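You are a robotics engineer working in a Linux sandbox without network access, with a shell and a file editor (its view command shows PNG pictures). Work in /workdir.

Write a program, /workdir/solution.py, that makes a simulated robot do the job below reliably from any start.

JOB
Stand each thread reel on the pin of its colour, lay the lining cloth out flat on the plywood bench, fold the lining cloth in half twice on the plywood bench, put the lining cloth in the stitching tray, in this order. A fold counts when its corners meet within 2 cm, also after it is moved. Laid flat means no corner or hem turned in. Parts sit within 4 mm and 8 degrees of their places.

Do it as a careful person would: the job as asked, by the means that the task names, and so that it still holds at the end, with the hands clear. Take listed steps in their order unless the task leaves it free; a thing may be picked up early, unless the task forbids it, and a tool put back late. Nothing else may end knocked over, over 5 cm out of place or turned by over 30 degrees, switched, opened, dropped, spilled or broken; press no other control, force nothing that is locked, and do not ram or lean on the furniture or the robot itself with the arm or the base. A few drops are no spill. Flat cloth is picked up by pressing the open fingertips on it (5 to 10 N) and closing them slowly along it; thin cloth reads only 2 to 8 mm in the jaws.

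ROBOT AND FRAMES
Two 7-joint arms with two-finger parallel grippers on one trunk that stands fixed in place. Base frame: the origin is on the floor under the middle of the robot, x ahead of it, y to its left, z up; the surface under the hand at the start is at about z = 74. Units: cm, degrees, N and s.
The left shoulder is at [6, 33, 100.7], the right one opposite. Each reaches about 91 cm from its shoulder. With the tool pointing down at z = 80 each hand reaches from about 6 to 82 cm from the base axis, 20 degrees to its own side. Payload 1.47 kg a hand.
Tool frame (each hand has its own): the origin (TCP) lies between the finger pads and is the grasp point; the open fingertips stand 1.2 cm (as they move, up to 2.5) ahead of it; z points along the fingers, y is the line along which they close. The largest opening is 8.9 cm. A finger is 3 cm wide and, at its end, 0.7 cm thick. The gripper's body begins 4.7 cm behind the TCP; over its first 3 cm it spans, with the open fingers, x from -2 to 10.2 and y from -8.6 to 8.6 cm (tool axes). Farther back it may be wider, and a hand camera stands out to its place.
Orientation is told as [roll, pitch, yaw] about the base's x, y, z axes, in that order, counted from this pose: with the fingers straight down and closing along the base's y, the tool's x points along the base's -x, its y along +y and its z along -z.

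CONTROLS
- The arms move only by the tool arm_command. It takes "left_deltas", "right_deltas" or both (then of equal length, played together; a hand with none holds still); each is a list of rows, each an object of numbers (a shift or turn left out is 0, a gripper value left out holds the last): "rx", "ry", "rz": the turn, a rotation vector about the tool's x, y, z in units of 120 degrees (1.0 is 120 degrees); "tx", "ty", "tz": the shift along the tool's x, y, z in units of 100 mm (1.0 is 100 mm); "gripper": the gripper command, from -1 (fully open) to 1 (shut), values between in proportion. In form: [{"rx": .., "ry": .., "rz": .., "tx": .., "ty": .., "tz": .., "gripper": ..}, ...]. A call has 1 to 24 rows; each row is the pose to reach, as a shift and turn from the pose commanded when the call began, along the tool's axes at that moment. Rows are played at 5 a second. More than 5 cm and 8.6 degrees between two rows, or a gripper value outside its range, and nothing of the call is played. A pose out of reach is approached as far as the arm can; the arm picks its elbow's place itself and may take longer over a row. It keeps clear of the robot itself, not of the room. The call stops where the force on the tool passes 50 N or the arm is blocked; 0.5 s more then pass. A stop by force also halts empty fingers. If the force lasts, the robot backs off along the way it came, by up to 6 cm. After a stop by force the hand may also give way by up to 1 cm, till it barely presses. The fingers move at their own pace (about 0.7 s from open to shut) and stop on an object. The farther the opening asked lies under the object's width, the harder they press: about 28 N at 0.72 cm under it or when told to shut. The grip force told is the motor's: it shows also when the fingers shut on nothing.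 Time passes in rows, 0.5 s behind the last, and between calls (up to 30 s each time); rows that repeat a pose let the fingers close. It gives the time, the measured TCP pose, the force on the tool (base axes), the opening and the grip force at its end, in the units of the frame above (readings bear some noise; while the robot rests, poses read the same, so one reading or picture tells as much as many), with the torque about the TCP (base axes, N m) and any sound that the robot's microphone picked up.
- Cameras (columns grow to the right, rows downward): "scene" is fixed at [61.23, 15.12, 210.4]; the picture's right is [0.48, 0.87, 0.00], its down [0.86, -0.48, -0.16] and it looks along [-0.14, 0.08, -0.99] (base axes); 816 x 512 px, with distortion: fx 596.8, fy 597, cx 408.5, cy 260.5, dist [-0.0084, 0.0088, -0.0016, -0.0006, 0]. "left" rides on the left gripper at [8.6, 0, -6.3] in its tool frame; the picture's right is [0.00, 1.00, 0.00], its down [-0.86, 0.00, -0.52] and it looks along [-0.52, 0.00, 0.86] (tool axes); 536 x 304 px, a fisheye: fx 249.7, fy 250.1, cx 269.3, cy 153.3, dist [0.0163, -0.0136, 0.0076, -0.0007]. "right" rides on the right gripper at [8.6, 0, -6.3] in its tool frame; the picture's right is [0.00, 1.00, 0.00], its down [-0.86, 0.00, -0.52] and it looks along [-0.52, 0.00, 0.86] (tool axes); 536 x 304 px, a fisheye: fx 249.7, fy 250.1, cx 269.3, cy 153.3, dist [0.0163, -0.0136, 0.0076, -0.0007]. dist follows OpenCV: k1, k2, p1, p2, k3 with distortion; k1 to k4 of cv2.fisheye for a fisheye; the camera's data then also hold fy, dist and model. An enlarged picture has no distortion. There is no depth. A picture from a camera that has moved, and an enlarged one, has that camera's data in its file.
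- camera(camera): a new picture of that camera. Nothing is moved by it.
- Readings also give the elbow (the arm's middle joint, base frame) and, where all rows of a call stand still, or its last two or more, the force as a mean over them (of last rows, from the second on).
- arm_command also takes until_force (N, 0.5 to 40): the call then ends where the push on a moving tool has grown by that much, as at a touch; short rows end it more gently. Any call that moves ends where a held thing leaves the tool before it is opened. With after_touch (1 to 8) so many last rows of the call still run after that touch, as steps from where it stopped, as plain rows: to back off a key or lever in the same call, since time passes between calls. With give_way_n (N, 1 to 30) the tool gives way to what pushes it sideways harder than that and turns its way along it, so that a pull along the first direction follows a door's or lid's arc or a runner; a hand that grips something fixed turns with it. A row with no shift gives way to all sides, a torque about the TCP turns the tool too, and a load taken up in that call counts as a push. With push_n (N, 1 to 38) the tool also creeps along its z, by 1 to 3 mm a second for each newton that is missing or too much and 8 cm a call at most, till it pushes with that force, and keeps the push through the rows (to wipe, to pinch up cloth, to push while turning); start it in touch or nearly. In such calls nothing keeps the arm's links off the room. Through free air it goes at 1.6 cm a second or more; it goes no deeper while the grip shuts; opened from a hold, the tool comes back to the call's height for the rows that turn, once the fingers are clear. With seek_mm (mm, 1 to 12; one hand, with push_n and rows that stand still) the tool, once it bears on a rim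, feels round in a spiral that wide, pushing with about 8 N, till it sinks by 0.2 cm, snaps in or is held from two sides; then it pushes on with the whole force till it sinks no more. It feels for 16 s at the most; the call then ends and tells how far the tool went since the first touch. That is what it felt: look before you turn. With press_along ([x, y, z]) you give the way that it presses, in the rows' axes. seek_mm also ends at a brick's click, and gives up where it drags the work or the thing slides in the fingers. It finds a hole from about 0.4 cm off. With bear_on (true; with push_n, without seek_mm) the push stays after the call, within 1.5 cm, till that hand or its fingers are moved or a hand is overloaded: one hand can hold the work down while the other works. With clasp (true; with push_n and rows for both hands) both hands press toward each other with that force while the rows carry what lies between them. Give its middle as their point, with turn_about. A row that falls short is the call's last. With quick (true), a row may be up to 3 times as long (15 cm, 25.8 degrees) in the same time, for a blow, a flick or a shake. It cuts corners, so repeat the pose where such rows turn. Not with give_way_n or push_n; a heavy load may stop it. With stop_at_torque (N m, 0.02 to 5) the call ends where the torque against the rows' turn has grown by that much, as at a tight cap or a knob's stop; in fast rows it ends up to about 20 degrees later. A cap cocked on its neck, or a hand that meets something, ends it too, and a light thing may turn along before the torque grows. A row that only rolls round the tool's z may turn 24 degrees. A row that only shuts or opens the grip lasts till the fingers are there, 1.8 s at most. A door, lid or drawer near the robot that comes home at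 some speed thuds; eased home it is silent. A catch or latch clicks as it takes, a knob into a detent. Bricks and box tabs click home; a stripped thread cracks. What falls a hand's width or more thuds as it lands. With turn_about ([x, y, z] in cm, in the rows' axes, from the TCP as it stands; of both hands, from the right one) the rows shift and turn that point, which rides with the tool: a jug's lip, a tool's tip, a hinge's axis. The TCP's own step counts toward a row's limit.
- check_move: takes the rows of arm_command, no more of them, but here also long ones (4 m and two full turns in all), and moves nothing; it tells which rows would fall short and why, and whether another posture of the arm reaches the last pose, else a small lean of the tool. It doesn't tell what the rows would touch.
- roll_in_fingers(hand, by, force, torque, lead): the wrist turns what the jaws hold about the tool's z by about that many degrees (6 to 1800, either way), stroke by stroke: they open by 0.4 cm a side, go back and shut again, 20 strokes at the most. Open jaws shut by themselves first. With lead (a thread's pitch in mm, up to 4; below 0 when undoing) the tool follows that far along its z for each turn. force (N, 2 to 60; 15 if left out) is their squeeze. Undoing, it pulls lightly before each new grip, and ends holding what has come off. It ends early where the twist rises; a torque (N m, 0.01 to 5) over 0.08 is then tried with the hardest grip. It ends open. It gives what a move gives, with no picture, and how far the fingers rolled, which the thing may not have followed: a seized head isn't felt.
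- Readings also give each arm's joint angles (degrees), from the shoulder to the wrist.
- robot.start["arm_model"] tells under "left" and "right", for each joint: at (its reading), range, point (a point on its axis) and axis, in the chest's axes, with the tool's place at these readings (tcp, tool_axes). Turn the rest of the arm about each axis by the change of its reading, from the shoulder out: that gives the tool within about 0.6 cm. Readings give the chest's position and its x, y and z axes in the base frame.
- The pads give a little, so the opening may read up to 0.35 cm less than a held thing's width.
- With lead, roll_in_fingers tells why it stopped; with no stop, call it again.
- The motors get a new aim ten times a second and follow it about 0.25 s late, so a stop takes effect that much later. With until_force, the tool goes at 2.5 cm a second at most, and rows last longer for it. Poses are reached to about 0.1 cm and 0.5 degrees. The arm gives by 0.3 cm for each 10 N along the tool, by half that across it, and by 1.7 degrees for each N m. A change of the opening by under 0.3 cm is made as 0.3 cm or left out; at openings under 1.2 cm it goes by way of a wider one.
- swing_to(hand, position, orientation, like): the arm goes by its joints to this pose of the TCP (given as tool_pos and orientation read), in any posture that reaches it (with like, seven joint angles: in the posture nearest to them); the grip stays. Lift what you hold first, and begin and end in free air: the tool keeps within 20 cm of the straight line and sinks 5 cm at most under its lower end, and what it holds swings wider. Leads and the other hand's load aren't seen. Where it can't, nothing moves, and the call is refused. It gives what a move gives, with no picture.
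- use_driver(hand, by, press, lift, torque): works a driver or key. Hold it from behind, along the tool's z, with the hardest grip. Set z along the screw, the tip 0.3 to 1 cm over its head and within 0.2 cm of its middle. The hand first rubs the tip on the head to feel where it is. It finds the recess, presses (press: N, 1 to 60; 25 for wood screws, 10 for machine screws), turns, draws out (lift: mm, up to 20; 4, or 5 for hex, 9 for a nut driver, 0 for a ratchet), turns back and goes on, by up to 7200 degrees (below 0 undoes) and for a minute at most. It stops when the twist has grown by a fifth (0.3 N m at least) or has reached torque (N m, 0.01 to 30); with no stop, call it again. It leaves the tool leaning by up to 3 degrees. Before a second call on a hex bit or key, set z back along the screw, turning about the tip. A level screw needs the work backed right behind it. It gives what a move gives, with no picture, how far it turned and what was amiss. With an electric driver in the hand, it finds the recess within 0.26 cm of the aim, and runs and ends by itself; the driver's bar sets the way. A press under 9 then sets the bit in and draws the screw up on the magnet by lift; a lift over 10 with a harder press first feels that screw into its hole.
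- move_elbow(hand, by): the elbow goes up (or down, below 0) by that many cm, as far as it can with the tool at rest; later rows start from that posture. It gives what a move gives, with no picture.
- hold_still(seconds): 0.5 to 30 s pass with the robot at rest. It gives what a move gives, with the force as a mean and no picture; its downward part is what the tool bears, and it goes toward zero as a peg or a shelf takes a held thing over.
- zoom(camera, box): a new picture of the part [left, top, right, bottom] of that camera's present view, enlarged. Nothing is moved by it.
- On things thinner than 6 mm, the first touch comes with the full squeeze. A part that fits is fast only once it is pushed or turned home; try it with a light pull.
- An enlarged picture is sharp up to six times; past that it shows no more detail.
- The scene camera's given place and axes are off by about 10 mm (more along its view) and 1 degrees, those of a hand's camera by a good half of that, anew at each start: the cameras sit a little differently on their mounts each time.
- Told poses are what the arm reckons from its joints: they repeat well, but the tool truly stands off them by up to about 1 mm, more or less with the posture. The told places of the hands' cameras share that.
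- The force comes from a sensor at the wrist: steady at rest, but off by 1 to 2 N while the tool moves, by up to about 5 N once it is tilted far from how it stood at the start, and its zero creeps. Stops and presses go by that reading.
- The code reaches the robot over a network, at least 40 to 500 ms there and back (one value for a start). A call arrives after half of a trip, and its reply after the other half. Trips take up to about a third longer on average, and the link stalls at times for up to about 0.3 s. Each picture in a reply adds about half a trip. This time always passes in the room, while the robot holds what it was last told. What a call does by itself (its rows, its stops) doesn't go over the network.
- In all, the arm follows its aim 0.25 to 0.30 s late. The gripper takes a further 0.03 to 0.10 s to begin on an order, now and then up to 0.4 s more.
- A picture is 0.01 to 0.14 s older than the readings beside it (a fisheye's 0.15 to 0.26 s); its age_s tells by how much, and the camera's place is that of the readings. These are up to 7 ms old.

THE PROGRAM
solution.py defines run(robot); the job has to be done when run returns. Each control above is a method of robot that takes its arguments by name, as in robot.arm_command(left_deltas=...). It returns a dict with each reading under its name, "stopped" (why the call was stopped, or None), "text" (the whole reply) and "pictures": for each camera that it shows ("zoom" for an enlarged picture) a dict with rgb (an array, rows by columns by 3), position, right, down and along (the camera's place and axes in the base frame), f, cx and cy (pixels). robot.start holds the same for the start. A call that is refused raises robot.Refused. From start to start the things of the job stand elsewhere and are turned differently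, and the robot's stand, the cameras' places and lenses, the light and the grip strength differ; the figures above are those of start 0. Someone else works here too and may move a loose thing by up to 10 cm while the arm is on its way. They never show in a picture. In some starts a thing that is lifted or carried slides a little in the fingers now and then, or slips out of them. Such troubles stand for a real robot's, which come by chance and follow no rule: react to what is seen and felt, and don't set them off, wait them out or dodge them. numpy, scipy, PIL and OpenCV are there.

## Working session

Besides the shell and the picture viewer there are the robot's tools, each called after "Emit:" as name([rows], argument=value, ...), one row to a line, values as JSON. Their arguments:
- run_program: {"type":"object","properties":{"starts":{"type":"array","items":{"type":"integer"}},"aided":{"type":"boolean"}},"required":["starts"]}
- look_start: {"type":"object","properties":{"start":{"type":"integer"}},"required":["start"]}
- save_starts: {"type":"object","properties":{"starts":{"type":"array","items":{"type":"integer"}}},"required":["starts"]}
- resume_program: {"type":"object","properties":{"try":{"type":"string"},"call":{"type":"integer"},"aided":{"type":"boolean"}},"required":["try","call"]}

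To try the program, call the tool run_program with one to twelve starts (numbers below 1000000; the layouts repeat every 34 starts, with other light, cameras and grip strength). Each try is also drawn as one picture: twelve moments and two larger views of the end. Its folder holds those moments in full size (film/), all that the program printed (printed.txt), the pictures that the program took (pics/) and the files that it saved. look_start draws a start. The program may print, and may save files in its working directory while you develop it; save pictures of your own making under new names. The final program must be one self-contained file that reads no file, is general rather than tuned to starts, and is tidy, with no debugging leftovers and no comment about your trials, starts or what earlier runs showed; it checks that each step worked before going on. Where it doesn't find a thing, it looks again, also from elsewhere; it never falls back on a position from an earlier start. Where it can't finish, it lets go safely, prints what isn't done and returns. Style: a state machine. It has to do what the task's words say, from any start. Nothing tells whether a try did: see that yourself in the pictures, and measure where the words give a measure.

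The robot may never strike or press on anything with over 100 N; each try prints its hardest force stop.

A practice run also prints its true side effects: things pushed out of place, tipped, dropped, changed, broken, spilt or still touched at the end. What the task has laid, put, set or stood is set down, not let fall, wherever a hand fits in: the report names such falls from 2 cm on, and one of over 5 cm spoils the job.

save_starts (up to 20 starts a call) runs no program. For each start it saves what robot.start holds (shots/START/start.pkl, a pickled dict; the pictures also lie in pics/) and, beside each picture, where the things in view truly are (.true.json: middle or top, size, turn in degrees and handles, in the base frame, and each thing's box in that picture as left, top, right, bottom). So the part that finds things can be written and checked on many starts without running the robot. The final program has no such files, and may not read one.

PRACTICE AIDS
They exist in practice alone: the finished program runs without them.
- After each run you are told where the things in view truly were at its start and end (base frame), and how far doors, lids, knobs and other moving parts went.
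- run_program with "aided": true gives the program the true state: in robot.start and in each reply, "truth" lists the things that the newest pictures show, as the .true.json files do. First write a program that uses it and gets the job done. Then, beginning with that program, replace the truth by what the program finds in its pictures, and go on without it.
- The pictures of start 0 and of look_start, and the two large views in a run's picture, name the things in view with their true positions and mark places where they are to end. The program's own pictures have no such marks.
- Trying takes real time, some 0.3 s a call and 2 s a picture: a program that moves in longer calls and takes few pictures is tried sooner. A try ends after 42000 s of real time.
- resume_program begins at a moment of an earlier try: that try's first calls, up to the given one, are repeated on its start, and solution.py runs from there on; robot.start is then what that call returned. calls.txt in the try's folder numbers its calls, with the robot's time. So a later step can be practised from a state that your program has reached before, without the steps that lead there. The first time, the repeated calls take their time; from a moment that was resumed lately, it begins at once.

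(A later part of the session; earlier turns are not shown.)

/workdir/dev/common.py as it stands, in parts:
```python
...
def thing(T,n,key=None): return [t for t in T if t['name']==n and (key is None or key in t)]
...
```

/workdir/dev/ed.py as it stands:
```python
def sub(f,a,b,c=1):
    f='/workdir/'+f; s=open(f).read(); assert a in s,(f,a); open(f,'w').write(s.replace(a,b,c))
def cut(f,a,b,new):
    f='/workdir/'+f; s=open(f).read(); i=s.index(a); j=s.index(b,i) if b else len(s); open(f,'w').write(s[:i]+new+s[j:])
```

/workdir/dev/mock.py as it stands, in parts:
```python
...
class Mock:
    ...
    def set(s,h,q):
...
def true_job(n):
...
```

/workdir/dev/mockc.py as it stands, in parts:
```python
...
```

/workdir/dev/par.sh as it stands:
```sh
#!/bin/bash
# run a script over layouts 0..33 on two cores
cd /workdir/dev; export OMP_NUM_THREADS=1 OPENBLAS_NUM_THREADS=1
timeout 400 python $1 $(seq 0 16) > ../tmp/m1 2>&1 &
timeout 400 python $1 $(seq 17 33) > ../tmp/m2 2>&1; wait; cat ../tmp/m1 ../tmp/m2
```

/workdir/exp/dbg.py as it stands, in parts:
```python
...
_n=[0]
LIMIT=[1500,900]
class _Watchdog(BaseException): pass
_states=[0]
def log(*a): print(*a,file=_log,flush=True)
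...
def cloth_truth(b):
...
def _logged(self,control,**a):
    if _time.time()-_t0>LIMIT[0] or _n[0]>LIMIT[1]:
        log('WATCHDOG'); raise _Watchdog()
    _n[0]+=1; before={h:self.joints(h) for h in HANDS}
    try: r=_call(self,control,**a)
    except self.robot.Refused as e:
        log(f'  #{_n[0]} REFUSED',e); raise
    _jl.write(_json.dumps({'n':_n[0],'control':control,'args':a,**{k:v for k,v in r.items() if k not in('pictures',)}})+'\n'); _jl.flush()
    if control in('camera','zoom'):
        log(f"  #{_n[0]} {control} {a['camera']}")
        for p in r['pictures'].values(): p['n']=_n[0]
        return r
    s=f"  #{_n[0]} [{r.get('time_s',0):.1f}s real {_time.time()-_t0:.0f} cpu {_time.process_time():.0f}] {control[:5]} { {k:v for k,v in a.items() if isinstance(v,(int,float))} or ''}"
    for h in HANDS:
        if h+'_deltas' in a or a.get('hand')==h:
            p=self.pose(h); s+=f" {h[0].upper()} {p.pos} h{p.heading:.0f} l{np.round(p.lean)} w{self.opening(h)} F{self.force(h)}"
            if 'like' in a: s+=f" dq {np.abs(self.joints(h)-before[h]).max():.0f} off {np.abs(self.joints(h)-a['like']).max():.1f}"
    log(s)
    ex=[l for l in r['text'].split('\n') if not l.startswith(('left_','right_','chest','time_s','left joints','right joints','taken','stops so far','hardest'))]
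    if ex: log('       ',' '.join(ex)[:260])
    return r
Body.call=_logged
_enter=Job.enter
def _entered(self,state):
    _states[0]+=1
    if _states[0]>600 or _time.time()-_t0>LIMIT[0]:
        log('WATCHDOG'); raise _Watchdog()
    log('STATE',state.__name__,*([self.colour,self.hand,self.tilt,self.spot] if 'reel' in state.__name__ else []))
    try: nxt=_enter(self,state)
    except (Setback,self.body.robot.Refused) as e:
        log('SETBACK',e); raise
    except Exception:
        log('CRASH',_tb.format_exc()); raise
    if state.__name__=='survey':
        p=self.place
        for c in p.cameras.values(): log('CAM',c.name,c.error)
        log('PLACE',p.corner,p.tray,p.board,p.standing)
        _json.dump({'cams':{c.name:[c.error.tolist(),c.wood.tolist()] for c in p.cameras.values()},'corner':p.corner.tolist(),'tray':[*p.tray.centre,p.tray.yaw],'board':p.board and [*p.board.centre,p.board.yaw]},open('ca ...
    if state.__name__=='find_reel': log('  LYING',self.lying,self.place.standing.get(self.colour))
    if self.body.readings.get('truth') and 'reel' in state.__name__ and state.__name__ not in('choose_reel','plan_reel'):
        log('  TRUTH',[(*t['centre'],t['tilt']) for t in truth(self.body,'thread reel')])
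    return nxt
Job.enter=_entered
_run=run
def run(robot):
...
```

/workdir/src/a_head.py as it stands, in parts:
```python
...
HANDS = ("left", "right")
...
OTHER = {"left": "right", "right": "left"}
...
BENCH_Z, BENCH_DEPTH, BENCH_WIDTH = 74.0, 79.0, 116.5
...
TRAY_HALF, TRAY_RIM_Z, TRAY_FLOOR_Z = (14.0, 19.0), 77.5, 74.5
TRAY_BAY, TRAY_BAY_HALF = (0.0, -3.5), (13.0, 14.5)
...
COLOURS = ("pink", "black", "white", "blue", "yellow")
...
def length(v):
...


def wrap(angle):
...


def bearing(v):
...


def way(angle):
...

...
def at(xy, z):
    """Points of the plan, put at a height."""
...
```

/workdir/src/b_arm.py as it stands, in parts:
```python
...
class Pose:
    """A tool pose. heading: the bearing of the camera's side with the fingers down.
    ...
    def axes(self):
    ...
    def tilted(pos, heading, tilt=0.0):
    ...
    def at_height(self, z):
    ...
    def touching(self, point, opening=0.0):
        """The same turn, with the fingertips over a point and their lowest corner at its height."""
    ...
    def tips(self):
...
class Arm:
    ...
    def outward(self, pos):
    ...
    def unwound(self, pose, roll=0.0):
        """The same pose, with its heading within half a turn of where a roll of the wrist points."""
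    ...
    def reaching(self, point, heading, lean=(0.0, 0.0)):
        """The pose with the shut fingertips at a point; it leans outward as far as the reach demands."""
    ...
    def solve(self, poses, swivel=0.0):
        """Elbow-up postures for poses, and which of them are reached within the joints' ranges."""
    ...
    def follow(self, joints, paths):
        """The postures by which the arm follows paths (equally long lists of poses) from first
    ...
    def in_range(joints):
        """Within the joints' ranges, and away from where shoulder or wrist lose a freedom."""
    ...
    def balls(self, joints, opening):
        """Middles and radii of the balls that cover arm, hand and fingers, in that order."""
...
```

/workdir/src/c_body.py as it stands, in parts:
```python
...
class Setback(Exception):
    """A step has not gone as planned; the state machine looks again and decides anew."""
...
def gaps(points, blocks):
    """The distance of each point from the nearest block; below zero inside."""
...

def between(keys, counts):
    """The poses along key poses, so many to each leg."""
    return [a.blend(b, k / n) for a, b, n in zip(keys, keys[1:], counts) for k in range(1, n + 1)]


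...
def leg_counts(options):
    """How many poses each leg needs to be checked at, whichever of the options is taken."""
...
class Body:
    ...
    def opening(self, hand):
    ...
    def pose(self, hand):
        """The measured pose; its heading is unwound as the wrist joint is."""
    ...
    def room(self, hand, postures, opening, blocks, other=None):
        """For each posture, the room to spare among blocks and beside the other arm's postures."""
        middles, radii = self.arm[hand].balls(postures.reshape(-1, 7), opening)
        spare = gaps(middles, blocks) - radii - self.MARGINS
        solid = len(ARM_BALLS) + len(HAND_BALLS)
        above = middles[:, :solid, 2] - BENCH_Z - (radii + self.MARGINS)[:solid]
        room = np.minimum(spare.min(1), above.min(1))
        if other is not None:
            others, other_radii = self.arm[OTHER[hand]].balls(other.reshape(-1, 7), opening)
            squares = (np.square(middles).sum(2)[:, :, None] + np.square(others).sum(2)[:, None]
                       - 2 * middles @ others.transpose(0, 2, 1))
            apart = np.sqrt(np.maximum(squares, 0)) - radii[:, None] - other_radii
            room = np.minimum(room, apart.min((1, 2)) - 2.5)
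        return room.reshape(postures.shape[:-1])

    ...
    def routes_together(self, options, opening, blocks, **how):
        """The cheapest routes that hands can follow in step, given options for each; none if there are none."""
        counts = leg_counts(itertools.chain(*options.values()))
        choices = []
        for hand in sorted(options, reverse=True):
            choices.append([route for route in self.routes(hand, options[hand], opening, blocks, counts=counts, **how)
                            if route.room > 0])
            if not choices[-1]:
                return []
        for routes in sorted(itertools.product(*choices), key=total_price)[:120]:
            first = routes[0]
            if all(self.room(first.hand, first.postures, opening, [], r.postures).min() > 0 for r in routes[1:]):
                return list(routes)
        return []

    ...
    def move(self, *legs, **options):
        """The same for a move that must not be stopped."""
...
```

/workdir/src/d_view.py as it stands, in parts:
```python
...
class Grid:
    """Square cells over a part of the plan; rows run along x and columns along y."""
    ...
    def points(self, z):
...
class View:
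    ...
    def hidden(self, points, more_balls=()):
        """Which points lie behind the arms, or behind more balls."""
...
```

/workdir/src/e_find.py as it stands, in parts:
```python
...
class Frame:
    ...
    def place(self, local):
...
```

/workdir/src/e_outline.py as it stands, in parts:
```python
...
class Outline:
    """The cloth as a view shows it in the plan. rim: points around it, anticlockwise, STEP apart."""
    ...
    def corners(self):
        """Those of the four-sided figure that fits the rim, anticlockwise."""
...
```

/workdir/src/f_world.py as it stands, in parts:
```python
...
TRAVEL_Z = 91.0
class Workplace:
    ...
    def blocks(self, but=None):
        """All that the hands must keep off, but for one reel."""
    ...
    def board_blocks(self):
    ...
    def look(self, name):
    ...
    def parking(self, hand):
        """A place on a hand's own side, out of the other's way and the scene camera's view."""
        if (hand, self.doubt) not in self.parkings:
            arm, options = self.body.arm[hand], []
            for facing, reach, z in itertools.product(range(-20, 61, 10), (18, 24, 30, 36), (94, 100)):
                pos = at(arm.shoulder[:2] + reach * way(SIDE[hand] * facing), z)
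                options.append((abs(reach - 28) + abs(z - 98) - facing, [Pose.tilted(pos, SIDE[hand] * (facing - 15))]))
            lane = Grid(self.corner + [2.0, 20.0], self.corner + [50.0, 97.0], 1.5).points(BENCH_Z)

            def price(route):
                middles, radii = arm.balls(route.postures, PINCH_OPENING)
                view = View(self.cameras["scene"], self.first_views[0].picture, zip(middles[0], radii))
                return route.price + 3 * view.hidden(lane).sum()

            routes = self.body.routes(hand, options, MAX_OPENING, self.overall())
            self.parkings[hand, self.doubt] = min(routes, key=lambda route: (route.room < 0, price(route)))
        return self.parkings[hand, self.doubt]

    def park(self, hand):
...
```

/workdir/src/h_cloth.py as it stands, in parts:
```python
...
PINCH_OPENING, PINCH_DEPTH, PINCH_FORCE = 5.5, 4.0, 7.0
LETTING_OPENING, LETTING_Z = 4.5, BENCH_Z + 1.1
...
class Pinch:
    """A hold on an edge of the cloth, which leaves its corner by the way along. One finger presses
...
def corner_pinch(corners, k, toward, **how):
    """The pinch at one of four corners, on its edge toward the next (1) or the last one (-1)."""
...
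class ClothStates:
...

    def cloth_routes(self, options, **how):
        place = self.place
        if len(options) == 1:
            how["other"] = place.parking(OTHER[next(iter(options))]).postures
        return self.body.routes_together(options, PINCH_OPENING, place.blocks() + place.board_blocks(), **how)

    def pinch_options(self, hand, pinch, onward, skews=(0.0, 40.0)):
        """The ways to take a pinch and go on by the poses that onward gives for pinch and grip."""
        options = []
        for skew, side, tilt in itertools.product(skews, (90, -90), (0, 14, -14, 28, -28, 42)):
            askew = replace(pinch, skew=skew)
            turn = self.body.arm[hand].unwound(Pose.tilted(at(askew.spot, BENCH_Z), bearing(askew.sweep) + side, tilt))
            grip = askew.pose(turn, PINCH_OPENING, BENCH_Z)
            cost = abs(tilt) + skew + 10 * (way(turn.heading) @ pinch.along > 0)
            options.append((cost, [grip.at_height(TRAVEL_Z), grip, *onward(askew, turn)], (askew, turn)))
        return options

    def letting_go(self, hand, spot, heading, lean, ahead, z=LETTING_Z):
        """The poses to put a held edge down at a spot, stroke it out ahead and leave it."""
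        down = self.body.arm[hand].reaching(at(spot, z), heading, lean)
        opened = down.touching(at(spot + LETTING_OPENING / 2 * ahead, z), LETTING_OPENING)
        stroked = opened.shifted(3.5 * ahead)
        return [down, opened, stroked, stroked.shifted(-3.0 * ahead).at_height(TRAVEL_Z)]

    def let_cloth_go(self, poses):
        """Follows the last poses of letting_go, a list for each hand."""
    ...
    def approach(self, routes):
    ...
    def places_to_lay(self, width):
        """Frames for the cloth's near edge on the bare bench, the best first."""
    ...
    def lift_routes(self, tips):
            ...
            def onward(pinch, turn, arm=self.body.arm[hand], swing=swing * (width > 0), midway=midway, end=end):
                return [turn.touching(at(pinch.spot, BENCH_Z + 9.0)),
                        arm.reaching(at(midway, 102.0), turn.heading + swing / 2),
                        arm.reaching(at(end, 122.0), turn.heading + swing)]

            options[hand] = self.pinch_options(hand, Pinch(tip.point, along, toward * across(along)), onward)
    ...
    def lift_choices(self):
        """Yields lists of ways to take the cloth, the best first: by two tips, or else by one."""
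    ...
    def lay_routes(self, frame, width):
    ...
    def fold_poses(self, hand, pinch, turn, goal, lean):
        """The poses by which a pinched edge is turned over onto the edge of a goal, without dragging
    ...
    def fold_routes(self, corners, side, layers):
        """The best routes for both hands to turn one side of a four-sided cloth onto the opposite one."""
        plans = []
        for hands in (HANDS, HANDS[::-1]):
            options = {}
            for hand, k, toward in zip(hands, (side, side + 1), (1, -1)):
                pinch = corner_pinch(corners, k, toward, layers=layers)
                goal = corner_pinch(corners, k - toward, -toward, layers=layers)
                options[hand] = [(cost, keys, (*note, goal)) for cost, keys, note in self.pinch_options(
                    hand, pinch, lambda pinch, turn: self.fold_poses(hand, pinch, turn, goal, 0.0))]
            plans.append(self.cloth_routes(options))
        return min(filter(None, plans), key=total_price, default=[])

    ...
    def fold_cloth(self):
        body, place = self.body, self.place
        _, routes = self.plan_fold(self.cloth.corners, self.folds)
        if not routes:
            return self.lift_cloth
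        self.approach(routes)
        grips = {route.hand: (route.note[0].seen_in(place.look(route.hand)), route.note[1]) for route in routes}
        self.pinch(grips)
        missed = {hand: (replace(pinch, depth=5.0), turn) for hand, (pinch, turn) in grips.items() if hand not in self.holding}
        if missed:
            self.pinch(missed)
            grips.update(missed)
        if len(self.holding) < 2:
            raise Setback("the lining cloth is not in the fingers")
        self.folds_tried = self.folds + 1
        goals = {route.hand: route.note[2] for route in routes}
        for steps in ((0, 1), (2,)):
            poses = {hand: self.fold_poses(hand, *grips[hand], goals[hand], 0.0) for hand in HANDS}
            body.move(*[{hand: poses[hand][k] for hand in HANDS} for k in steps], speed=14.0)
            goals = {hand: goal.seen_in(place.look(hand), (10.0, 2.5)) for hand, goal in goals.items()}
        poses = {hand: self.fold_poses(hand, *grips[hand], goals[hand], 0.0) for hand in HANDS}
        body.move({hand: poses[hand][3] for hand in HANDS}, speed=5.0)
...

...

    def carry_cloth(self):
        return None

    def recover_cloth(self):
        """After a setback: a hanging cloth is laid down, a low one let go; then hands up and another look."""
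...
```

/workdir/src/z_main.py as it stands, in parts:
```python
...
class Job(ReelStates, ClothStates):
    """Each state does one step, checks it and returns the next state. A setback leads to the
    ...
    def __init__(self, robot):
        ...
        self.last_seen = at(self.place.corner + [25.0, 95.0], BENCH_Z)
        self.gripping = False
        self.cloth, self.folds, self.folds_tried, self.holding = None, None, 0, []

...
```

```bash
cd /workdir/dev; cat > diag.py <<'E'
from mock import *
def setup(n):
    m,j,p=true_job(n)
    p.corner=np.array(thing(m.T,'plywood bench')[0]['top'][:2])-[39.5,58.25];p.doubt=0;p.standing={};p.seated=set(COLOURS); return m,j,p
NAMES=['wallL','wallF','shelf']+['strut']*6+['stand','trunk','back']+['reel']*5+['rim']*4+['board']
def why(j,hand,keys,sw):
    b=j.body; arm=b.arm[hand]; q,ok=arm.solve([keys[0]],sw)
    if not ok[0]: return 'unreached'
    cnt=leg_counts([(0,keys)]); P,k=arm.follow(q,[between(keys,cnt)]); P=P[0]; leg=lambda i:int(np.searchsorted(np.cumsum(cnt),i))
    if not k[0]:
        bad=np.flatnonzero(~arm.in_range(P)); return f'range leg{leg(bad[0])} {P[bad[0]].round()}' if len(bad) else 'miss'
    mid,rad=arm.balls(P,PINCH_OPENING); bl=j.place.blocks()+j.place.board_blocks()
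    sp=np.array([gaps(mid,[x])-rad-b.MARGINS for x in bl]); i=np.unravel_index(sp.argmin(),sp.shape)
    return f'{sp.min():.1f} {NAMES[i[0]]} leg{leg(i[1])} ball{i[2]} at {mid[i[1],i[2]].round()}'
if __name__=='__main__':
    m,j,p=setup(int(sys.argv[1])); f=j.places_to_lay(37.1)[0]
    c=f.place([[0,-18.55],[43,-18.55],[43,18.55],[0,18.55]]); h=c.copy(); h[1]=(c[0]+c[1])/2; h[2]=(c[2]+c[3])/2
    for name,C,hand,k,tw,L in(('F1',c,'left',2,-1,1),('F2 r->l near',h,'right',0,1,2),('F2 r->l far',h,'left',1,-1,2),('F2 l->r near',h,'right',3,-1,2),('F2 l->r far',h,'left',2,1,2)):
        pinch=corner_pinch(C,k,tw,layers=L); goal=corner_pinch(C,k-tw,-tw,layers=L)
        for cost,keys,note in j.pinch_options(hand,pinch,lambda a,t:j.fold_poses(hand,a,t,goal,0.),skews=(0.,)):
            if cost in(0,14): print(name,hand,f'h{note[1].heading:.0f} lean{np.round(note[1].lean)}',' | '.join(why(j,hand,keys,s) for s in(0.,-25.)))
E
python diag.py 2 | cut -c1-220
```

```text
F1 left h90 lean[0. 0.] range leg5 [ 13. -18.   5. 174.   4.  24. 104.] | range leg5 [ 51. -22. -45. 172. -35.  28. 130.]
F1 left h90 lean[ 0. 14.] range leg6 [ 21. -21.   9. 174. -16.  35. 133.] | range leg6 [ 63. -25. -41. 172. -44.  43. 153.]
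F1 left h90 lean[ -0. -14.] range leg5 [ 10. -19.   0. 175.  34.  26.  70.] | range leg3 [ 44. -26. -46. 171.  -9.  27.  99.]
F2 r->l near right h180 lean[-0.  0.] 0.4 board leg6 ball28 at [31. 33. 76.] | range leg0 [ -24.  -13.   73.  153.   25.   32. -152.]
F2 r->l near right h180 lean[-14.   0.] 0.5 board leg6 ball28 at [31. 33. 76.] | range leg0 [ -42.  -19.   82.  141.   33.   58. -164.]
F2 r->l near right h180 lean[14. -0.] 0.8 board leg6 ball29 at [30. 33. 76.] | range leg0 [ -38.  -11.   93.  163.   -1.    8. -124.]
F2 r->l far left h-0 lean[0. 0.] 0.4 board leg6 ball37 at [49. 33. 76.] | range leg2 [ 94.   8. -68. 122.   8.  56.  22.]
F2 r->l far left h-0 lean[14.  0.] 0.5 board leg6 ball38 at [46. 33. 76.] | range leg2 [113.  13. -78. 131.   8.  35.  30.]
F2 r->l far left h-0 lean[-14.  -0.] 0.5 board leg6 ball37 at [49. 33. 76.] | 0.5 board leg6 ball37 at [49. 33. 76.]
F2 l->r near right h180 lean[-0. -0.] 1.2 board leg0 ball31 at [31. 30. 76.] | range leg5 [ 110.    2.  -62.  154.    3.   26. -136.]
F2 l->r near right h180 lean[-14.  -0.] 1.2 board leg0 ball31 at [31. 30. 76.] | 1.2 board leg0 ball31 at [31. 30. 76.]
F2 l->r near right h180 lean[14.  0.] 1.4 board leg0 ball28 at [31. 30. 75.] | range leg2 [ 128.   -1.  -63.  127.  -19.   49. -103.]
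F2 l->r far left h0 lean[0. 0.] -0.7 board leg0 ball37 at [49. 30. 75.] | unreached
F2 l->r far left h0 lean[14.  0.] -0.6 board leg0 ball39 at [47. 30. 75.] | range leg0 [-64. -16.  78. 150.  35.  24. -16.]
F2 l->r far left h0 lean[-14.  -0.] -0.7 board leg0 ball37 at [49. 30. 75.] | unreached
```

```bash
cd /workdir; python - <<'E'
import sys; sys.path.insert(0,'/workdir/dev')
from ed import *
sub('src/f_world.py','(18, 24, 30, 36), (94, 100)','(25, 30, 36), (95, 101)')
sub('src/f_world.py','abs(reach - 28) + abs(z - 98) - facing','2 * abs(reach - 30) - z / 3 - facing')
cut('src/h_cloth.py','    def pinch_options(','    def letting_go','''    def pinch_options(self, hand, pinch, onward):
        """The ways to take a pinch and go on; onward yields costs and further poses for a pinch and a turn."""
        grips = []
        for skew, side, tilt in itertools.product((0.0, 40.0), (90, -90), (0, 14, -14, 28, -28, 42)):
            askew = replace(pinch, skew=skew)
            turn = self.body.arm[hand].unwound(Pose.tilted(at(askew.spot, BENCH_Z), bearing(askew.sweep) + side, tilt))
            grip = askew.pose(turn, PINCH_OPENING, BENCH_Z)
            cost = abs(tilt) + skew + 10 * (way(turn.heading) @ pinch.along > 0)
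            grips.append((cost, [grip.at_height(TRAVEL_Z), grip], (askew, turn)))
        clear = [route.keys for route in self.body.routes(hand, grips, PINCH_OPENING, self.cloth_blocks()) if route.room > 0]
        grips = sorted((grip for grip in grips if any(grip[1] is keys for keys in clear)), key=lambda grip: grip[0])
        return [(cost + more, keys + poses, (*note, *rest))
                for cost, keys, note in grips[:7] for more, poses, *rest in onward(*note)]

''')
cut('src/h_cloth.py','    def cloth_routes(','    def pinch_options','''    def cloth_blocks(self):
        return self.place.blocks() + self.place.board_blocks()

    def cloth_routes(self, options, **how):
        if not all(options.values()):
            return []
        if len(options) == 1:
            how["other"] = self.place.parking(OTHER[next(iter(options))]).postures
        return self.body.routes_together(options, PINCH_OPENING, self.cloth_blocks(), **how)

''')
sub('src/h_cloth.py','''                return [turn.touching(at(pinch.spot, BENCH_Z + 9.0)),
                        arm.reaching(at(midway, 102.0), turn.heading + swing / 2),
                        arm.reaching(at(end, 122.0), turn.heading + swing)]
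''','''                for lean in (0.0, 25.0):
                    yield lean / 5, [turn.touching(at(pinch.spot, BENCH_Z + 9.0)),
                                     arm.reaching(at(midway, 102.0), turn.heading + swing / 2, lean * way(arm.outward(midway))),
                                     arm.reaching(at(end, 122.0), turn.heading + swing, lean * way(arm.outward(end)))]
''')
sub('src/h_cloth.py','''                options[hand] = [(cost, keys, (*note, goal)) for cost, keys, note in self.pinch_options(
                    hand, pinch, lambda pinch, turn: self.fold_poses(hand, pinch, turn, goal, 0.0))]
''','''                options[hand] = self.pinch_options(hand, pinch, lambda *grip: [
                    (abs(lean), self.fold_poses(hand, *grip, goal, lean), goal, lean) for lean in (0, 18, -18, -34)])
''')
sub('src/h_cloth.py','''        goals = {route.hand: route.note[2] for route in routes}
''','''        goals, leans = ({route.hand: route.note[k] for route in routes} for k in (2, 3))
''')
sub('src/h_cloth.py','goals[hand], 0.0)','goals[hand], leans[hand])',2)
sub('src/c_body.py','key=total_price)[:120]','key=total_price)[:400]')
sub('src/c_body.py','''            if all(self.room(first.hand, first.postures, opening, [], r.postures).min() > 0 for r in routes[1:]):''',
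'''            if all(apart(balls[id(first)], balls[id(route)]).min() > 0 for route in routes[1:]):''')
sub('src/c_body.py','''        for routes in sorted(itertools.product(*choices)''','''        balls = {id(route): self.arm[route.hand].balls(route.postures, opening) for route in itertools.chain(*choices)}
        for routes in sorted(itertools.product(*choices)''')
cut('src/c_body.py','            others, other_radii =','        return room.reshape','''            room = np.minimum(room, apart((middles, radii), self.arm[OTHER[hand]].balls(other.reshape(-1, 7), opening)))
''')
sub('src/c_body.py','def between(','''def apart(balls, other_balls):
    """The room to spare between the balls of the two arms, for each pair of postures."""
    (middles, radii), (others, other_radii) = balls, other_balls
    squares = (np.square(middles).sum(2)[:, :, None] + np.square(others).sum(2)[:, None]
               - 2 * middles @ others.transpose(0, 2, 1))
    return (np.sqrt(np.maximum(squares, 0)) - radii[:, None] - other_radii).min((1, 2)) - 2.0


def between(''')
E
time dev/par.sh mockc.py | sed 's/park.*hid0//' | cut -c1-260
```

```text
0:  lay[31. 40.]/8 F1 inf  cpu 3
1:  lay[28. 14.]/0 F1 84 r[71 -4]h-90t14s0r2.7 l[71 33]h90t0s0r1.8 F2 r[28 -4]h180t0s0r2.2 l[50 -4]h-0t14s0r0.5 cpu 16
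2:  lay[28.  9.]/0 F1 68 r[71 -9]h-90t0s0r2.1 l[71 28]h90t0s0r2.3 F2 r[28 -9]h180t0s0r2.2 l[50 -9]h-0t14s0r2.3 cpu 12
3:  lay[31.  9.]/12 F1 76 r[27 28]h192t14s0r0.8 l[69 37]h12t0s0r2.2 F2 r[35 -9]h-78t0s0r0.9 l[31  9]h102t14s0r4.0 cpu 15
4:  lay[28. 19.]/0 F1 131 r[28  1]h180t0s0r2.6 l[71  1]h0t14s0r0.2 F2 r[28 19]h-90t0s0r3.0 l[28 38]h-90t42s0r1.6 cpu 14
5:  lay[28.  9.]/12 F1 53 r[24 28]h12t14s0r4.2 l[66 37]h12t0s0r0.9 F2 r[32 -9]h102t0s0r3.6 l[28  9]h102t14s0r2.3 cpu 14
6:  lay[28. 11.]/0 F1 44 r[28 30]h180t14s0r3.1 l[71 30]h0t14s0r2.9 F2 r[28 -7]h-90t0s0r3.9 l[28 11]h90t14s0r1.3 cpu 16
7:  lay[28.  6.]/-4 F1 99 r[ 70 -15]h86t0s0r1.9 l[72 22]h86t14s0r1.3 F2 r[ 27 -12]h176t0s0r2.2 l[ 48 -14]h-4t14s0r0.4 cpu 12
8:  lay[28. 11.]/0 F1 68 r[71 -7]h-90t0s0r5.6 l[71 30]h90t0s0r2.0 F2 r[28 -7]h180t0s0r2.2 l[50 -7]h-0t14s0r1.3 cpu 14
9:  lay[28.  6.]/0 F1 32 r[ 71 -12]h-90t0s0r2.8 l[71 25]h90t0s0r3.0 F2 r[28 25]h180t14s0r4.1 l[50 25]h0t0s0r2.7 cpu 19
10:  lay[28. 13.]/0 F1 64 r[71 -5]h-90t0s0r1.2 l[71 32]h90t0s0r1.8 F2 r[28 -5]h180t0s0r4.3 l[50 -5]h0t14s0r0.7 cpu 15
11:  lay[28. 15.]/4 F1 125 r[72  0]h94t42s0r1.6 l[70 37]h94t0s0r0.9 F2 r[29 -3]h184t14s0r2.3 l[51 -2]h4t0s0r1.2 cpu 16
12:  lay[33.  6.]/12 F1 92 r[29 24]h192t0s0r4.5 l[71 33]h12t28s0r3.3 F2 r[ 37 -13]h-78t14s0r1.7 l[33  6]h102t14s0r4.2 cpu 17
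13:  lay[28. 16.]/0 F1 92 r[71 -2]h90t14s0r4.0 l[71 35]h90t0s0r1.8 F2 r[28 -2]h180t0s0r2.4 l[50 -2]h0t14s0r2.3 cpu 15
14:  lay[30. 15.]/8 F1 134 r[33 -3]h-82t14s0r1.6 l[28 34]h98t42s0r4.7 F2 r[54  0]h188t28s0r1.7 l[76  3]h8t14s0r1.7 cpu 14
15:  lay[28.  4.]/0 F1 92 r[ 71 -14]h90t0s0r1.6 l[71 23]h90t28s0r0.9 F2 r[ 28 -14]h180t0s0r1.5 l[ 50 -14]h0t14s0r1.0 cpu 14
16:  lay[28. 12.]/0 F1 68 r[71 -6]h-90t0s0r5.3 l[71 31]h90t0s0r1.9 F2 r[28 -6]h180t0s0r2.2 l[50 -6]h-0t14s0r1.8 cpu 14
17:  lay[28. 10.]/0 F1 68 r[71 -8]h-90t0s0r4.0 l[71 29]h90t0s0r2.2 F2 r[28 -8]h180t0s0r2.2 l[50 -8]h-0t14s0r1.0 cpu 15
18:  lay[30.  8.]/4 F1 109 r[29 26]h224t14s40r2.1 l[72 29]h4t0s0r1.5 F2 r[ 32 -11]h-86t0s0r4.5 l[30  8]h94t14s0r4.1 cpu 15
19:  lay[28. 18.]/0 F1 82 r[71  0]h-90t14s0r3.1 l[71 37]h90t0s0r1.9 F2 r[28  0]h180t0s0r2.5 l[50  0]h-0t14s0r0.6 cpu 13
20:  lay[28.  9.]/0 F1 30 r[28 28]h180t0s0r4.4 l[71 28]h0t14s0r3.8 F2 r[71 -9]h-90t14s0r1.0 l[71  9]h90t0s0r4.7 cpu 20
21:  lay[30. 18.]/4 F1 132 r[75  3]h54t14s40r5.6 l[72 40]h94t0s0r3.1 F2 r[32  0]h184t0s0r2.2 l[53  1]h4t14s0r2.3 cpu 12
22:  lay[28.  5.]/0 F1 32 r[ 71 -13]h-90t0s0r1.4 l[71 24]h90t0s0r3.3 F2 r[28 24]h180t0s0r1.2 l[50 24]h-0t14s0r2.9 cpu 17
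23:  lay[28.  4.]/4 F1 82 r[ 72 -11]h-86t0s0r2.6 l[70 26]h94t28s0r0.9 F2 r[ 29 -14]h184t0s0r1.5 l[ 51 -13]h4t14s0r1.2 cpu 11
24:  lay[30.  6.]/8 F1 96 r[76 -6]h58t14s40r1.1 l[70 31]h98t0s0r2.7 F2 r[28 25]h188t0s0r2.2 l[49 28]h8t14s0r1.9 cpu 17
25:  lay[28.  3.]/0 F1 34 r[ 71 -15]h-90t0s0r4.1 l[71 22]h90t0s0r3.9 F2 r[ 28 -15]h180t0s0r2.2 l[ 50 -15]h-0t14s0r3.1 cpu 20
26:  lay[28. 18.]/0 F1 92 r[71  0]h90t14s0r4.1 l[71 37]h90t0s0r1.9 F2 r[28  0]h180t0s0r3.4 l[50  0]h-0t14s0r1.4 cpu 13
27:  lay[28. 11.]/0 F1 70 r[71 -7]h-90t0s0r2.9 l[71 30]h90t0s0r2.0 F2 r[28 -7]h180t0s0r2.2 l[50 -7]h0t14s0r0.5 cpu 14
28:  lay[28. 16.]/0 F1 95 r[71 -2]h-90t14s0r0.8 l[71 35]h90t0s0r1.8 F2 r[28 -2]h180t0s0r2.6 l[50 -2]h0t14s0r0.5 cpu 14
29:  lay[28. 12.]/0 F1 47 r[28 31]h180t14s0r3.1 l[71 31]h-0t14s0r2.5 F2 r[71 -6]h-90t14s0r1.3 l[71 12]h90t0s0r2.7 cpu 18
30:  lay[28. 20.]/0 F1 103 r[71  2]h90t14s0r2.5 l[71 39]h90t0s0r1.7 F2 r[28  2]h180t0s0r2.2 l[50  2]h0t14s0r0.3 cpu 14
31:  lay[28.  4.]/0 F1 46 r[ 71 -14]h-90t0s0r1.6 l[71 23]h90t28s0r0.9 F2 r[28 23]h180t0s0r2.6 l[50 23]h0t14s0r1.5 cpu 16
32:  lay[30. 28.]/4 F1 223 r[75 13]h54t28s40r2.6 l[72 50]h94t14s0r2.0 F2 r[32 10]h184t14s0r2.2 l[53 11]h44t14s40r0.4 cpu 9
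33:  lay[28. 18.]/0 F1 69 r[71  0]h-90t14s0r1.9 l[71 37]h90t0s0r1.9 F2 r[28  0]h180t0s0r2.8 l[50  0]h0t14s0r0.9 cpu 14
real	4m22.967s
user	8m15.193s
sys	0m10.062s
```

```bash
cd /workdir; python - <<'E'
import sys; sys.path.insert(0,'/workdir/dev')
from ed import *
cut('src/h_cloth.py','    def carry_cloth(','    def recover_cloth','''    def carry_poses(self, hand, pinch, turn, span):
        """Yields costs and poses to lay the folded cloth, held at the middle of a side, in the tray."""
        arm, tray = self.body.arm[hand], self.place.tray
        hanging = span - pinch.depth
        for quarter, lean in itertools.product(range(4), (0.0, 20.0)):
            back = way(tray.yaw + 90 * quarter)
            swing = wrap(bearing(back) - bearing(pinch.inward))
            spot = tray.place(TRAY_BAY) + (pinch.depth - span / 2) * back
            start = hanging + TRAY_BAY_HALF[quarter % 2] - span / 2 - 1.8
            poses = [turn.touching(at(pinch.spot + 0.3 * hanging * pinch.inward, BENCH_Z + 0.7 * hanging)),
                     arm.reaching(at(pinch.spot + 0.5 * hanging * pinch.inward, 85.0 + hanging), turn.heading)]
            for run, z in ((start, 85.0 + hanging), (start, TRAY_FLOOR_Z + hanging + 1.0),
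                           (0.55 * hanging, TRAY_FLOOR_Z + 0.72 * hanging), (0.13 * hanging, TRAY_FLOOR_Z + 0.3 * hanging),
                           (0.0, TRAY_FLOOR_Z + 0.9)):
                poses.append(arm.reaching(at(spot + run * back, z), turn.heading + swing, lean * back * (run < start)))
            opened = poses[-1].touching(at(spot - LETTING_OPENING / 2 * back, TRAY_FLOOR_Z + 0.9), LETTING_OPENING)
            cost = abs(swing) / 10 + 1.5 * length(np.subtract(poses[-1].lean, 8 * back)) + 4 * (quarter % 2 == 0)
            yield cost, poses + [opened, opened, opened.at_height(TRAVEL_Z)]

    def carry_route(self, corners):
        """The best route for a hand to take the folded cloth by the middle of its last fold."""
        pinches = [corner_pinch(corners, k, 1, layers=4, inset=length(corners[k] - corners[k - 3]) / 2) for k in range(4)]
        pinch = max(pinches, key=lambda pinch: pinch.inward @ self.fold_way)
        span = 2 * (corners.mean(0) - pinch.corner) @ pinch.inward
        plans = [self.cloth_routes({hand: self.pinch_options(hand, pinch, lambda *grip: self.carry_poses(hand, *grip, span))})
                 for hand in HANDS]
        return min(itertools.chain(*plans), key=lambda route: route.price, default=None)

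    def carry_cloth(self):
        body = self.body
        route = self.carry_route(self.cloth.corners)
        if route is None:
            return self.lift_cloth
        hand = route.hand
        self.approach([route])
        self.pinch({hand: route.note})
        if not self.holding:
            raise Setback("the lining cloth is not in the fingers")
        body.move(*[{hand: pose} for pose in route.keys[2:5]], speed=14.0)
        body.move(*[{hand: pose} for pose in route.keys[5:9]], speed=9.0)
        self.let_cloth_go({hand: route.keys})
        return self.look_at_cloth

''')
sub('src/h_cloth.py','''        self.folds_tried = self.folds + 1
''','''        self.folds_tried, self.fold_way = self.folds + 1, routes[0].note[0].inward
''')
sub('src/z_main.py','''        self.gripping = False
''','''        self.gripping, self.fold_way = False, None
''')
sub('exp/dbg.py','LIMIT=[1500,900]','LIMIT=[3300,900]')
sub('exp/dbg.py','''    if ex: log('       ',' '.join(ex)[:260])
''','''    if ex: log('       ',' '.join(ex)[:260])
    c=cloth_truth(self)
    if c and _cloth[0] and control=='arm_command': log('      C',' '.join(','.join(map(str,p)) for p in c['own_corners']),c['lies_open'],c['top_z'])
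''')
sub('exp/dbg.py','_states=[0]','_states=[0]; _cloth=[0]')
cut('exp/dbg.py',"    if state.__name__=='survey':","    if state.__name__=='find_reel'",'''    if state.__name__=='begin_cloth': _cloth[0]=1
    if state.__name__=='look_at_cloth':
        o=self.cloth; c=cloth_truth(self.body)
        log(f'  LOOK #{_n[0]} area {o.area:.0f} sides {o.sides} uneven {o.unevenness:.1f} folds {self.folds} way {self.fold_way} stuck {self.tries["stuck"]}',c and (c['lies_open'],c['own_corners']))
    if state.__name__ in('survey','begin_cloth'):
        p=self.place
        for c in p.cameras.values(): log('CAM',c.name,c.error)
        log('PLACE',p.corner,p.tray,p.board,p.standing)
        _json.dump({'cams':{c.name:[c.error.tolist(),c.wood.tolist()] for c in p.cameras.values()},'corner':p.corner.tolist(),'tray':[*p.tray.centre,p.tray.yaw],'board':p.board and [*p.board.centre,p.board.yaw]},open('calib.json','w'))
''')
sub('exp/dbg.py','_run=run','''_pinch=Job.pinch
def _pinched(self,grips):
    _pinch(self,grips)
    for h,(p,t) in grips.items(): log(f'  PINCH {h} corner {p.corner} in {bearing(p.inward):.0f} layers {p.layers} depth {p.depth} skew {p.skew} h{t.heading:.0f} lean {np.round(t.lean)} -> w {self.body.opening(h)}')
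Job.pinch=_pinched
_seen=Pinch.seen_in
def _seen_in(self,*a):
    r=_seen(self,*a); log('  SEEN',self.corner,'->',r.corner); return r
Pinch.seen_in=_seen_in
_run=run''')
E
cat > dev/mockd.py <<'E'
from diag import *
from tips import draw
ims=[]
for n in map(int,sys.argv[1:]):
    m,j,p=setup(n); o=f'{n}:'; t0=time.process_time()
    for h in HANDS: p.park(h)
    v=p.look('scene'); lane=Grid(p.corner+[2,20],p.corner+[50,97],1.5).points(74.); o+=f" park{j.body.pose('left').pos.round()} hid{v.hidden(lane).sum()}"
    def d(routes): return ' '.join(f"{r.hand[0]}{r.note[0].corner.round().astype(int)}h{r.note[1].heading:.0f}t{length(r.note[1].lean):.0f}s{r.note[0].skew:.0f}" for r in routes)
    j.cloth=Outline(v,*p.bounds)
    for k,ways in enumerate(j.lift_choices()):
        pl=list(filter(None,map(j.lift_routes,ways)))
        if pl: break
    if pl:
        routes=min(pl,key=total_price); o+=f' lift#{k} '+d(routes)+f' cpu {time.process_time()-t0:.0f}'
        for r in routes: m.set(r.hand,r.postures[-1])
        j.holding=[r.hand for r in routes]
        for w in(33,50):
            for k,f in enumerate(j.places_to_lay(min(w+4,43))):
                rs=j.lay_routes(f,w)
                if rs: o+=f' lay#{k} x{rs[0].keys[1].tips[0]-rs[0].keys[3].tips[0]:.0f}'; break
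            else: o+=' NOLAY'
    else: o+=' NOLIFT'
    f=j.places_to_lay(37.1)[0]; c=f.place([[0,0],[21.5,0],[21.5,18.55],[0,18.55]]); j.fold_way=f.axes[1]
    r=j.carry_route(c); o+=' carry '+(d([r])+f' {r.price:.0f} lean{np.round(r.keys[-1].lean)} sw{r.keys[-1].heading-r.keys[0].heading:.0f}' if r else 'NONE')
    print(o,f'cpu {time.process_time()-t0:.0f}',flush=True)
E
time dev/par.sh mockd.py | cut -c1-260
```

```text
0: park[ 21.  59. 101.] hid0 lift#0 r[39 25]h-48t0s0 l[37 49]h65t14s0 cpu 2 NOLAY NOLAY carry l[31 40]h8t0s0 24 lean[0. 0.] sw19 cpu 15
1: park[ 32.  48. 101.] hid0 lift#0 r[35 -1]h-112t14s0 l[46 16]h29t0s0 cpu 4 NOLAY NOLAY carry r[28 14]h180t0s0 16 lean[0. 0.] sw-38 cpu 18
2: park[ 34.  43. 101.] hid0 lift#0 r[38 -3]h-69t0s0 l[40 19]h48t14s0 cpu 4 NOLAY NOLAY carry r[28  9]h0t14s0 59 lean[0. 0.] sw31 cpu 19
3: park[ 32.  48. 101.] hid0 lift#0 r[41 -3]h-34t0s0 l[33 21]h76t14s0 cpu 4 NOLAY NOLAY carry r[31  9]h12t0s0 23 lean[0. 0.] sw10 cpu 19
4: park[ 29.  52. 101.] hid0 lift#0 r[43 -2]h-26t0s0 l[36 21]h68t14s0 cpu 3 NOLAY NOLAY carry r[28 19]h180t0s0 19 lean[0. 0.] sw-4 cpu 18
5: park[ 32.  48. 101.] hid0 lift#0 r[57  4]h17t0s0 l[35 20]h-7t0s0 cpu 4 NOLAY NOLAY carry NONE cpu 20
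6: park[ 32.  48. 101.] hid0 lift#0 r[47 -6]h-20t0s0 l[27 16]h-13t0s0 cpu 4 NOLAY NOLAY carry r[28 11]h0t0s0 23 lean[0. 0.] sw8 cpu 18
7: park[36. 38. 95.] hid0 lift#0 r[ 41 -15]h197t42s40 l[33  7]h70t0s0 cpu 4 NOLAY NOLAY carry r[28  6]h176t0s0 24 lean[0. 0.] sw-92 cpu 18
8: park[ 34.  43. 101.] hid0 lift#0 r[48 -1]h-64t0s0 l[43 23]h135t14s0 cpu 3 NOLAY NOLAY carry r[28 11]h180t0s0 22 lean[0. 0.] sw-35 cpu 18
9: park[ 34.  43. 101.] hid0 lift#0 r[36 -2]h-105t0s0 l[55 14]h32t14s0 cpu 3 NOLAY NOLAY carry r[28  6]h0t0s0 28 lean[0. 0.] sw16 cpu 18
10: park[ 32.  48. 101.] hid0 lift#0 r[40 -5]h-21t0s0 l[32 17]h69t14s0 cpu 3 NOLAY NOLAY carry r[28 13]h180t0s0 19 lean[0. 0.] sw-71 cpu 17
11: park[ 32.  48. 101.] hid0 lift#0 r[43 -6]h-29t0s0 l[31 12]h85t14s0 cpu 4 NOLAY NOLAY carry r[28 15]h184t0s0 22 lean[0. 0.] sw-61 cpu 18
12: park[ 34.  43. 101.] hid0 lift#0 r[35  6]h-3t0s0 l[54  5]h19t14s0 cpu 4 NOLAY NOLAY carry NONE cpu 20
13: park[ 29.  52. 101.] hid0 lift#0 r[45  1]h-18t0s0 l[36 24]h69t14s0 cpu 4 NOLAY NOLAY carry r[28 16]h180t0s0 20 lean[0. 0.] sw-84 cpu 18
14: park[ 29.  52. 101.] hid0 lift#0 r[49  5]h-48t0s0 l[43 28]h75t14s0 cpu 4 NOLAY NOLAY carry l[30 15]h-172t0s0 73 lean[ 29. -22.] sw129 cpu 20
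15: park[36. 38. 95.] hid0 lift#0 r[ 42 -17]h-20t28s0 l[34  5]h70t14s0 cpu 3 NOLAY NOLAY carry r[28  4]h180t0s0 21 lean[0. 0.] sw-87 cpu 17
16: park[ 34.  43. 101.] hid0 lift#0 r[40 -9]h-54t0s0 l[43 15]h121t14s0 cpu 3 NOLAY NOLAY carry NONE cpu 18
17: park[ 28.  45. 101.] hid0 lift#0 r[56 -3]h-21t0s0 l[47 18]h116t14s0 cpu 4 NOLAY NOLAY carry r[28 10]h0t0s0 23 lean[0. 0.] sw9 cpu 17
18: park[ 34.  43. 101.] hid0 lift#0 r[40 -5]h-64t0s0 l[34 18]h74t14s0 cpu 3 NOLAY NOLAY carry r[30  8]h4t14s0 93 lean[ -9. -18.] sw149 cpu 18
19: park[ 29.  52. 101.] hid0 lift#0 r[42  6]h-62t0s0 l[47 33]h13t0s0 cpu 3 NOLAY NOLAY carry r[28 18]h180t0s0 23 lean[0. 0.] sw-68 cpu 18
20: park[ 32.  48. 101.] hid0 lift#0 r[47 -4]h-24t0s0 l[39 18]h94t14s0 cpu 4 NOLAY NOLAY carry r[28  9]h180t0s0 23 lean[0. 0.] sw-107 cpu 18
21: park[ 29.  52. 101.] hid0 lift#0 r[40  3]h54t0s0 l[34 26]h65t14s0 cpu 3 NOLAY NOLAY carry r[30 18]h184t0s0 17 lean[0. 0.] sw-53 cpu 18
22: park[ 34.  43. 101.] hid0 lift#0 r[33  7]h46t0s0 l[53 15]h61t14s0 cpu 3 NOLAY NOLAY carry r[28  5]h180t0s0 19 lean[0. 0.] sw-69 cpu 17
23: park[36. 38. 95.] hid0 lift#0 r[37 -9]h-122t0s0 l[52  8]h26t14s0 cpu 3 NOLAY NOLAY carry r[28  4]h4t14s0 41 lean[0. 0.] sw-29 cpu 17
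24: park[ 34.  43. 101.] hid0 lift#0 r[ 45 -10]h-107t0s0 l[34 10]h70t14s0 cpu 4 NOLAY NOLAY carry r[30  6]h8t0s0 27 lean[0. 0.] sw12 cpu 19
25: park[ 34.  43. 101.] hid0 lift#0 r[32 -7]h-75t0s0 l[34 19]h51t0s0 cpu 4 NOLAY NOLAY carry NONE cpu 17
26: park[ 29.  52. 101.] hid0 lift#0 r[47  0]h-23t0s0 l[38 23]h70t14s0 cpu 3 NOLAY NOLAY carry r[28 18]h180t0s0 16 lean[0. 0.] sw-38 cpu 18
27: park[ 34.  43. 101.] hid0 lift#0 r[36  0]h-98t0s0 l[53 15]h13t14s0 cpu 4 NOLAY NOLAY carry r[28 11]h180t0s0 19 lean[0. 0.] sw-1 cpu 18
28: park[ 29.  52. 101.] hid0 lift#0 r[39  4]h-47t0s0 l[39 31]h151t0s0 cpu 3 NOLAY NOLAY carry l[28 16]h-180t0s0 65 lean[ 18. -16.] sw166 cpu 18
29: park[ 32.  48. 101.] hid0 lift#0 r[ 43 -11]h-1t0s0 l[30 12]h77t0s0 cpu 3 NOLAY NOLAY carry r[28 12]h180t0s0 16 lean[0. 0.] sw-40 cpu 18
30: park[ 29.  52. 101.] hid0 lift#0 r[40  3]h91t14s0 l[33 24]h89t0s0 cpu 4 NOLAY NOLAY carry r[28 20]h180t0s0 15 lean[0. 0.] sw-6 cpu 18
31: park[36. 38. 95.] hid0 lift#0 r[47 -7]h-81t0s0 l[37 15]h56t14s0 cpu 2 NOLAY NOLAY carry r[28  4]h0t0s0 27 lean[0. 0.] sw13 cpu 17
32: park[ 21.  59. 101.] hid0 lift#0 r[42 10]h134t0s0 l[36 36]h65t0s0 cpu 3 NOLAY NOLAY carry l[30 28]h4t0s0 30 lean[ 4. -4.] sw3 cpu 18
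33: park[ 29.  52. 101.] hid0 lift#0 r[50 -1]h-54t0s0 l[39 18]h-22t0s0 cpu 4 NOLAY NOLAY carry r[28 18]h180t0s0 20 lean[0. 0.] sw-15 cpu 18
real	5m21.359s
user	10m5.674s
sys	0m15.566s
```

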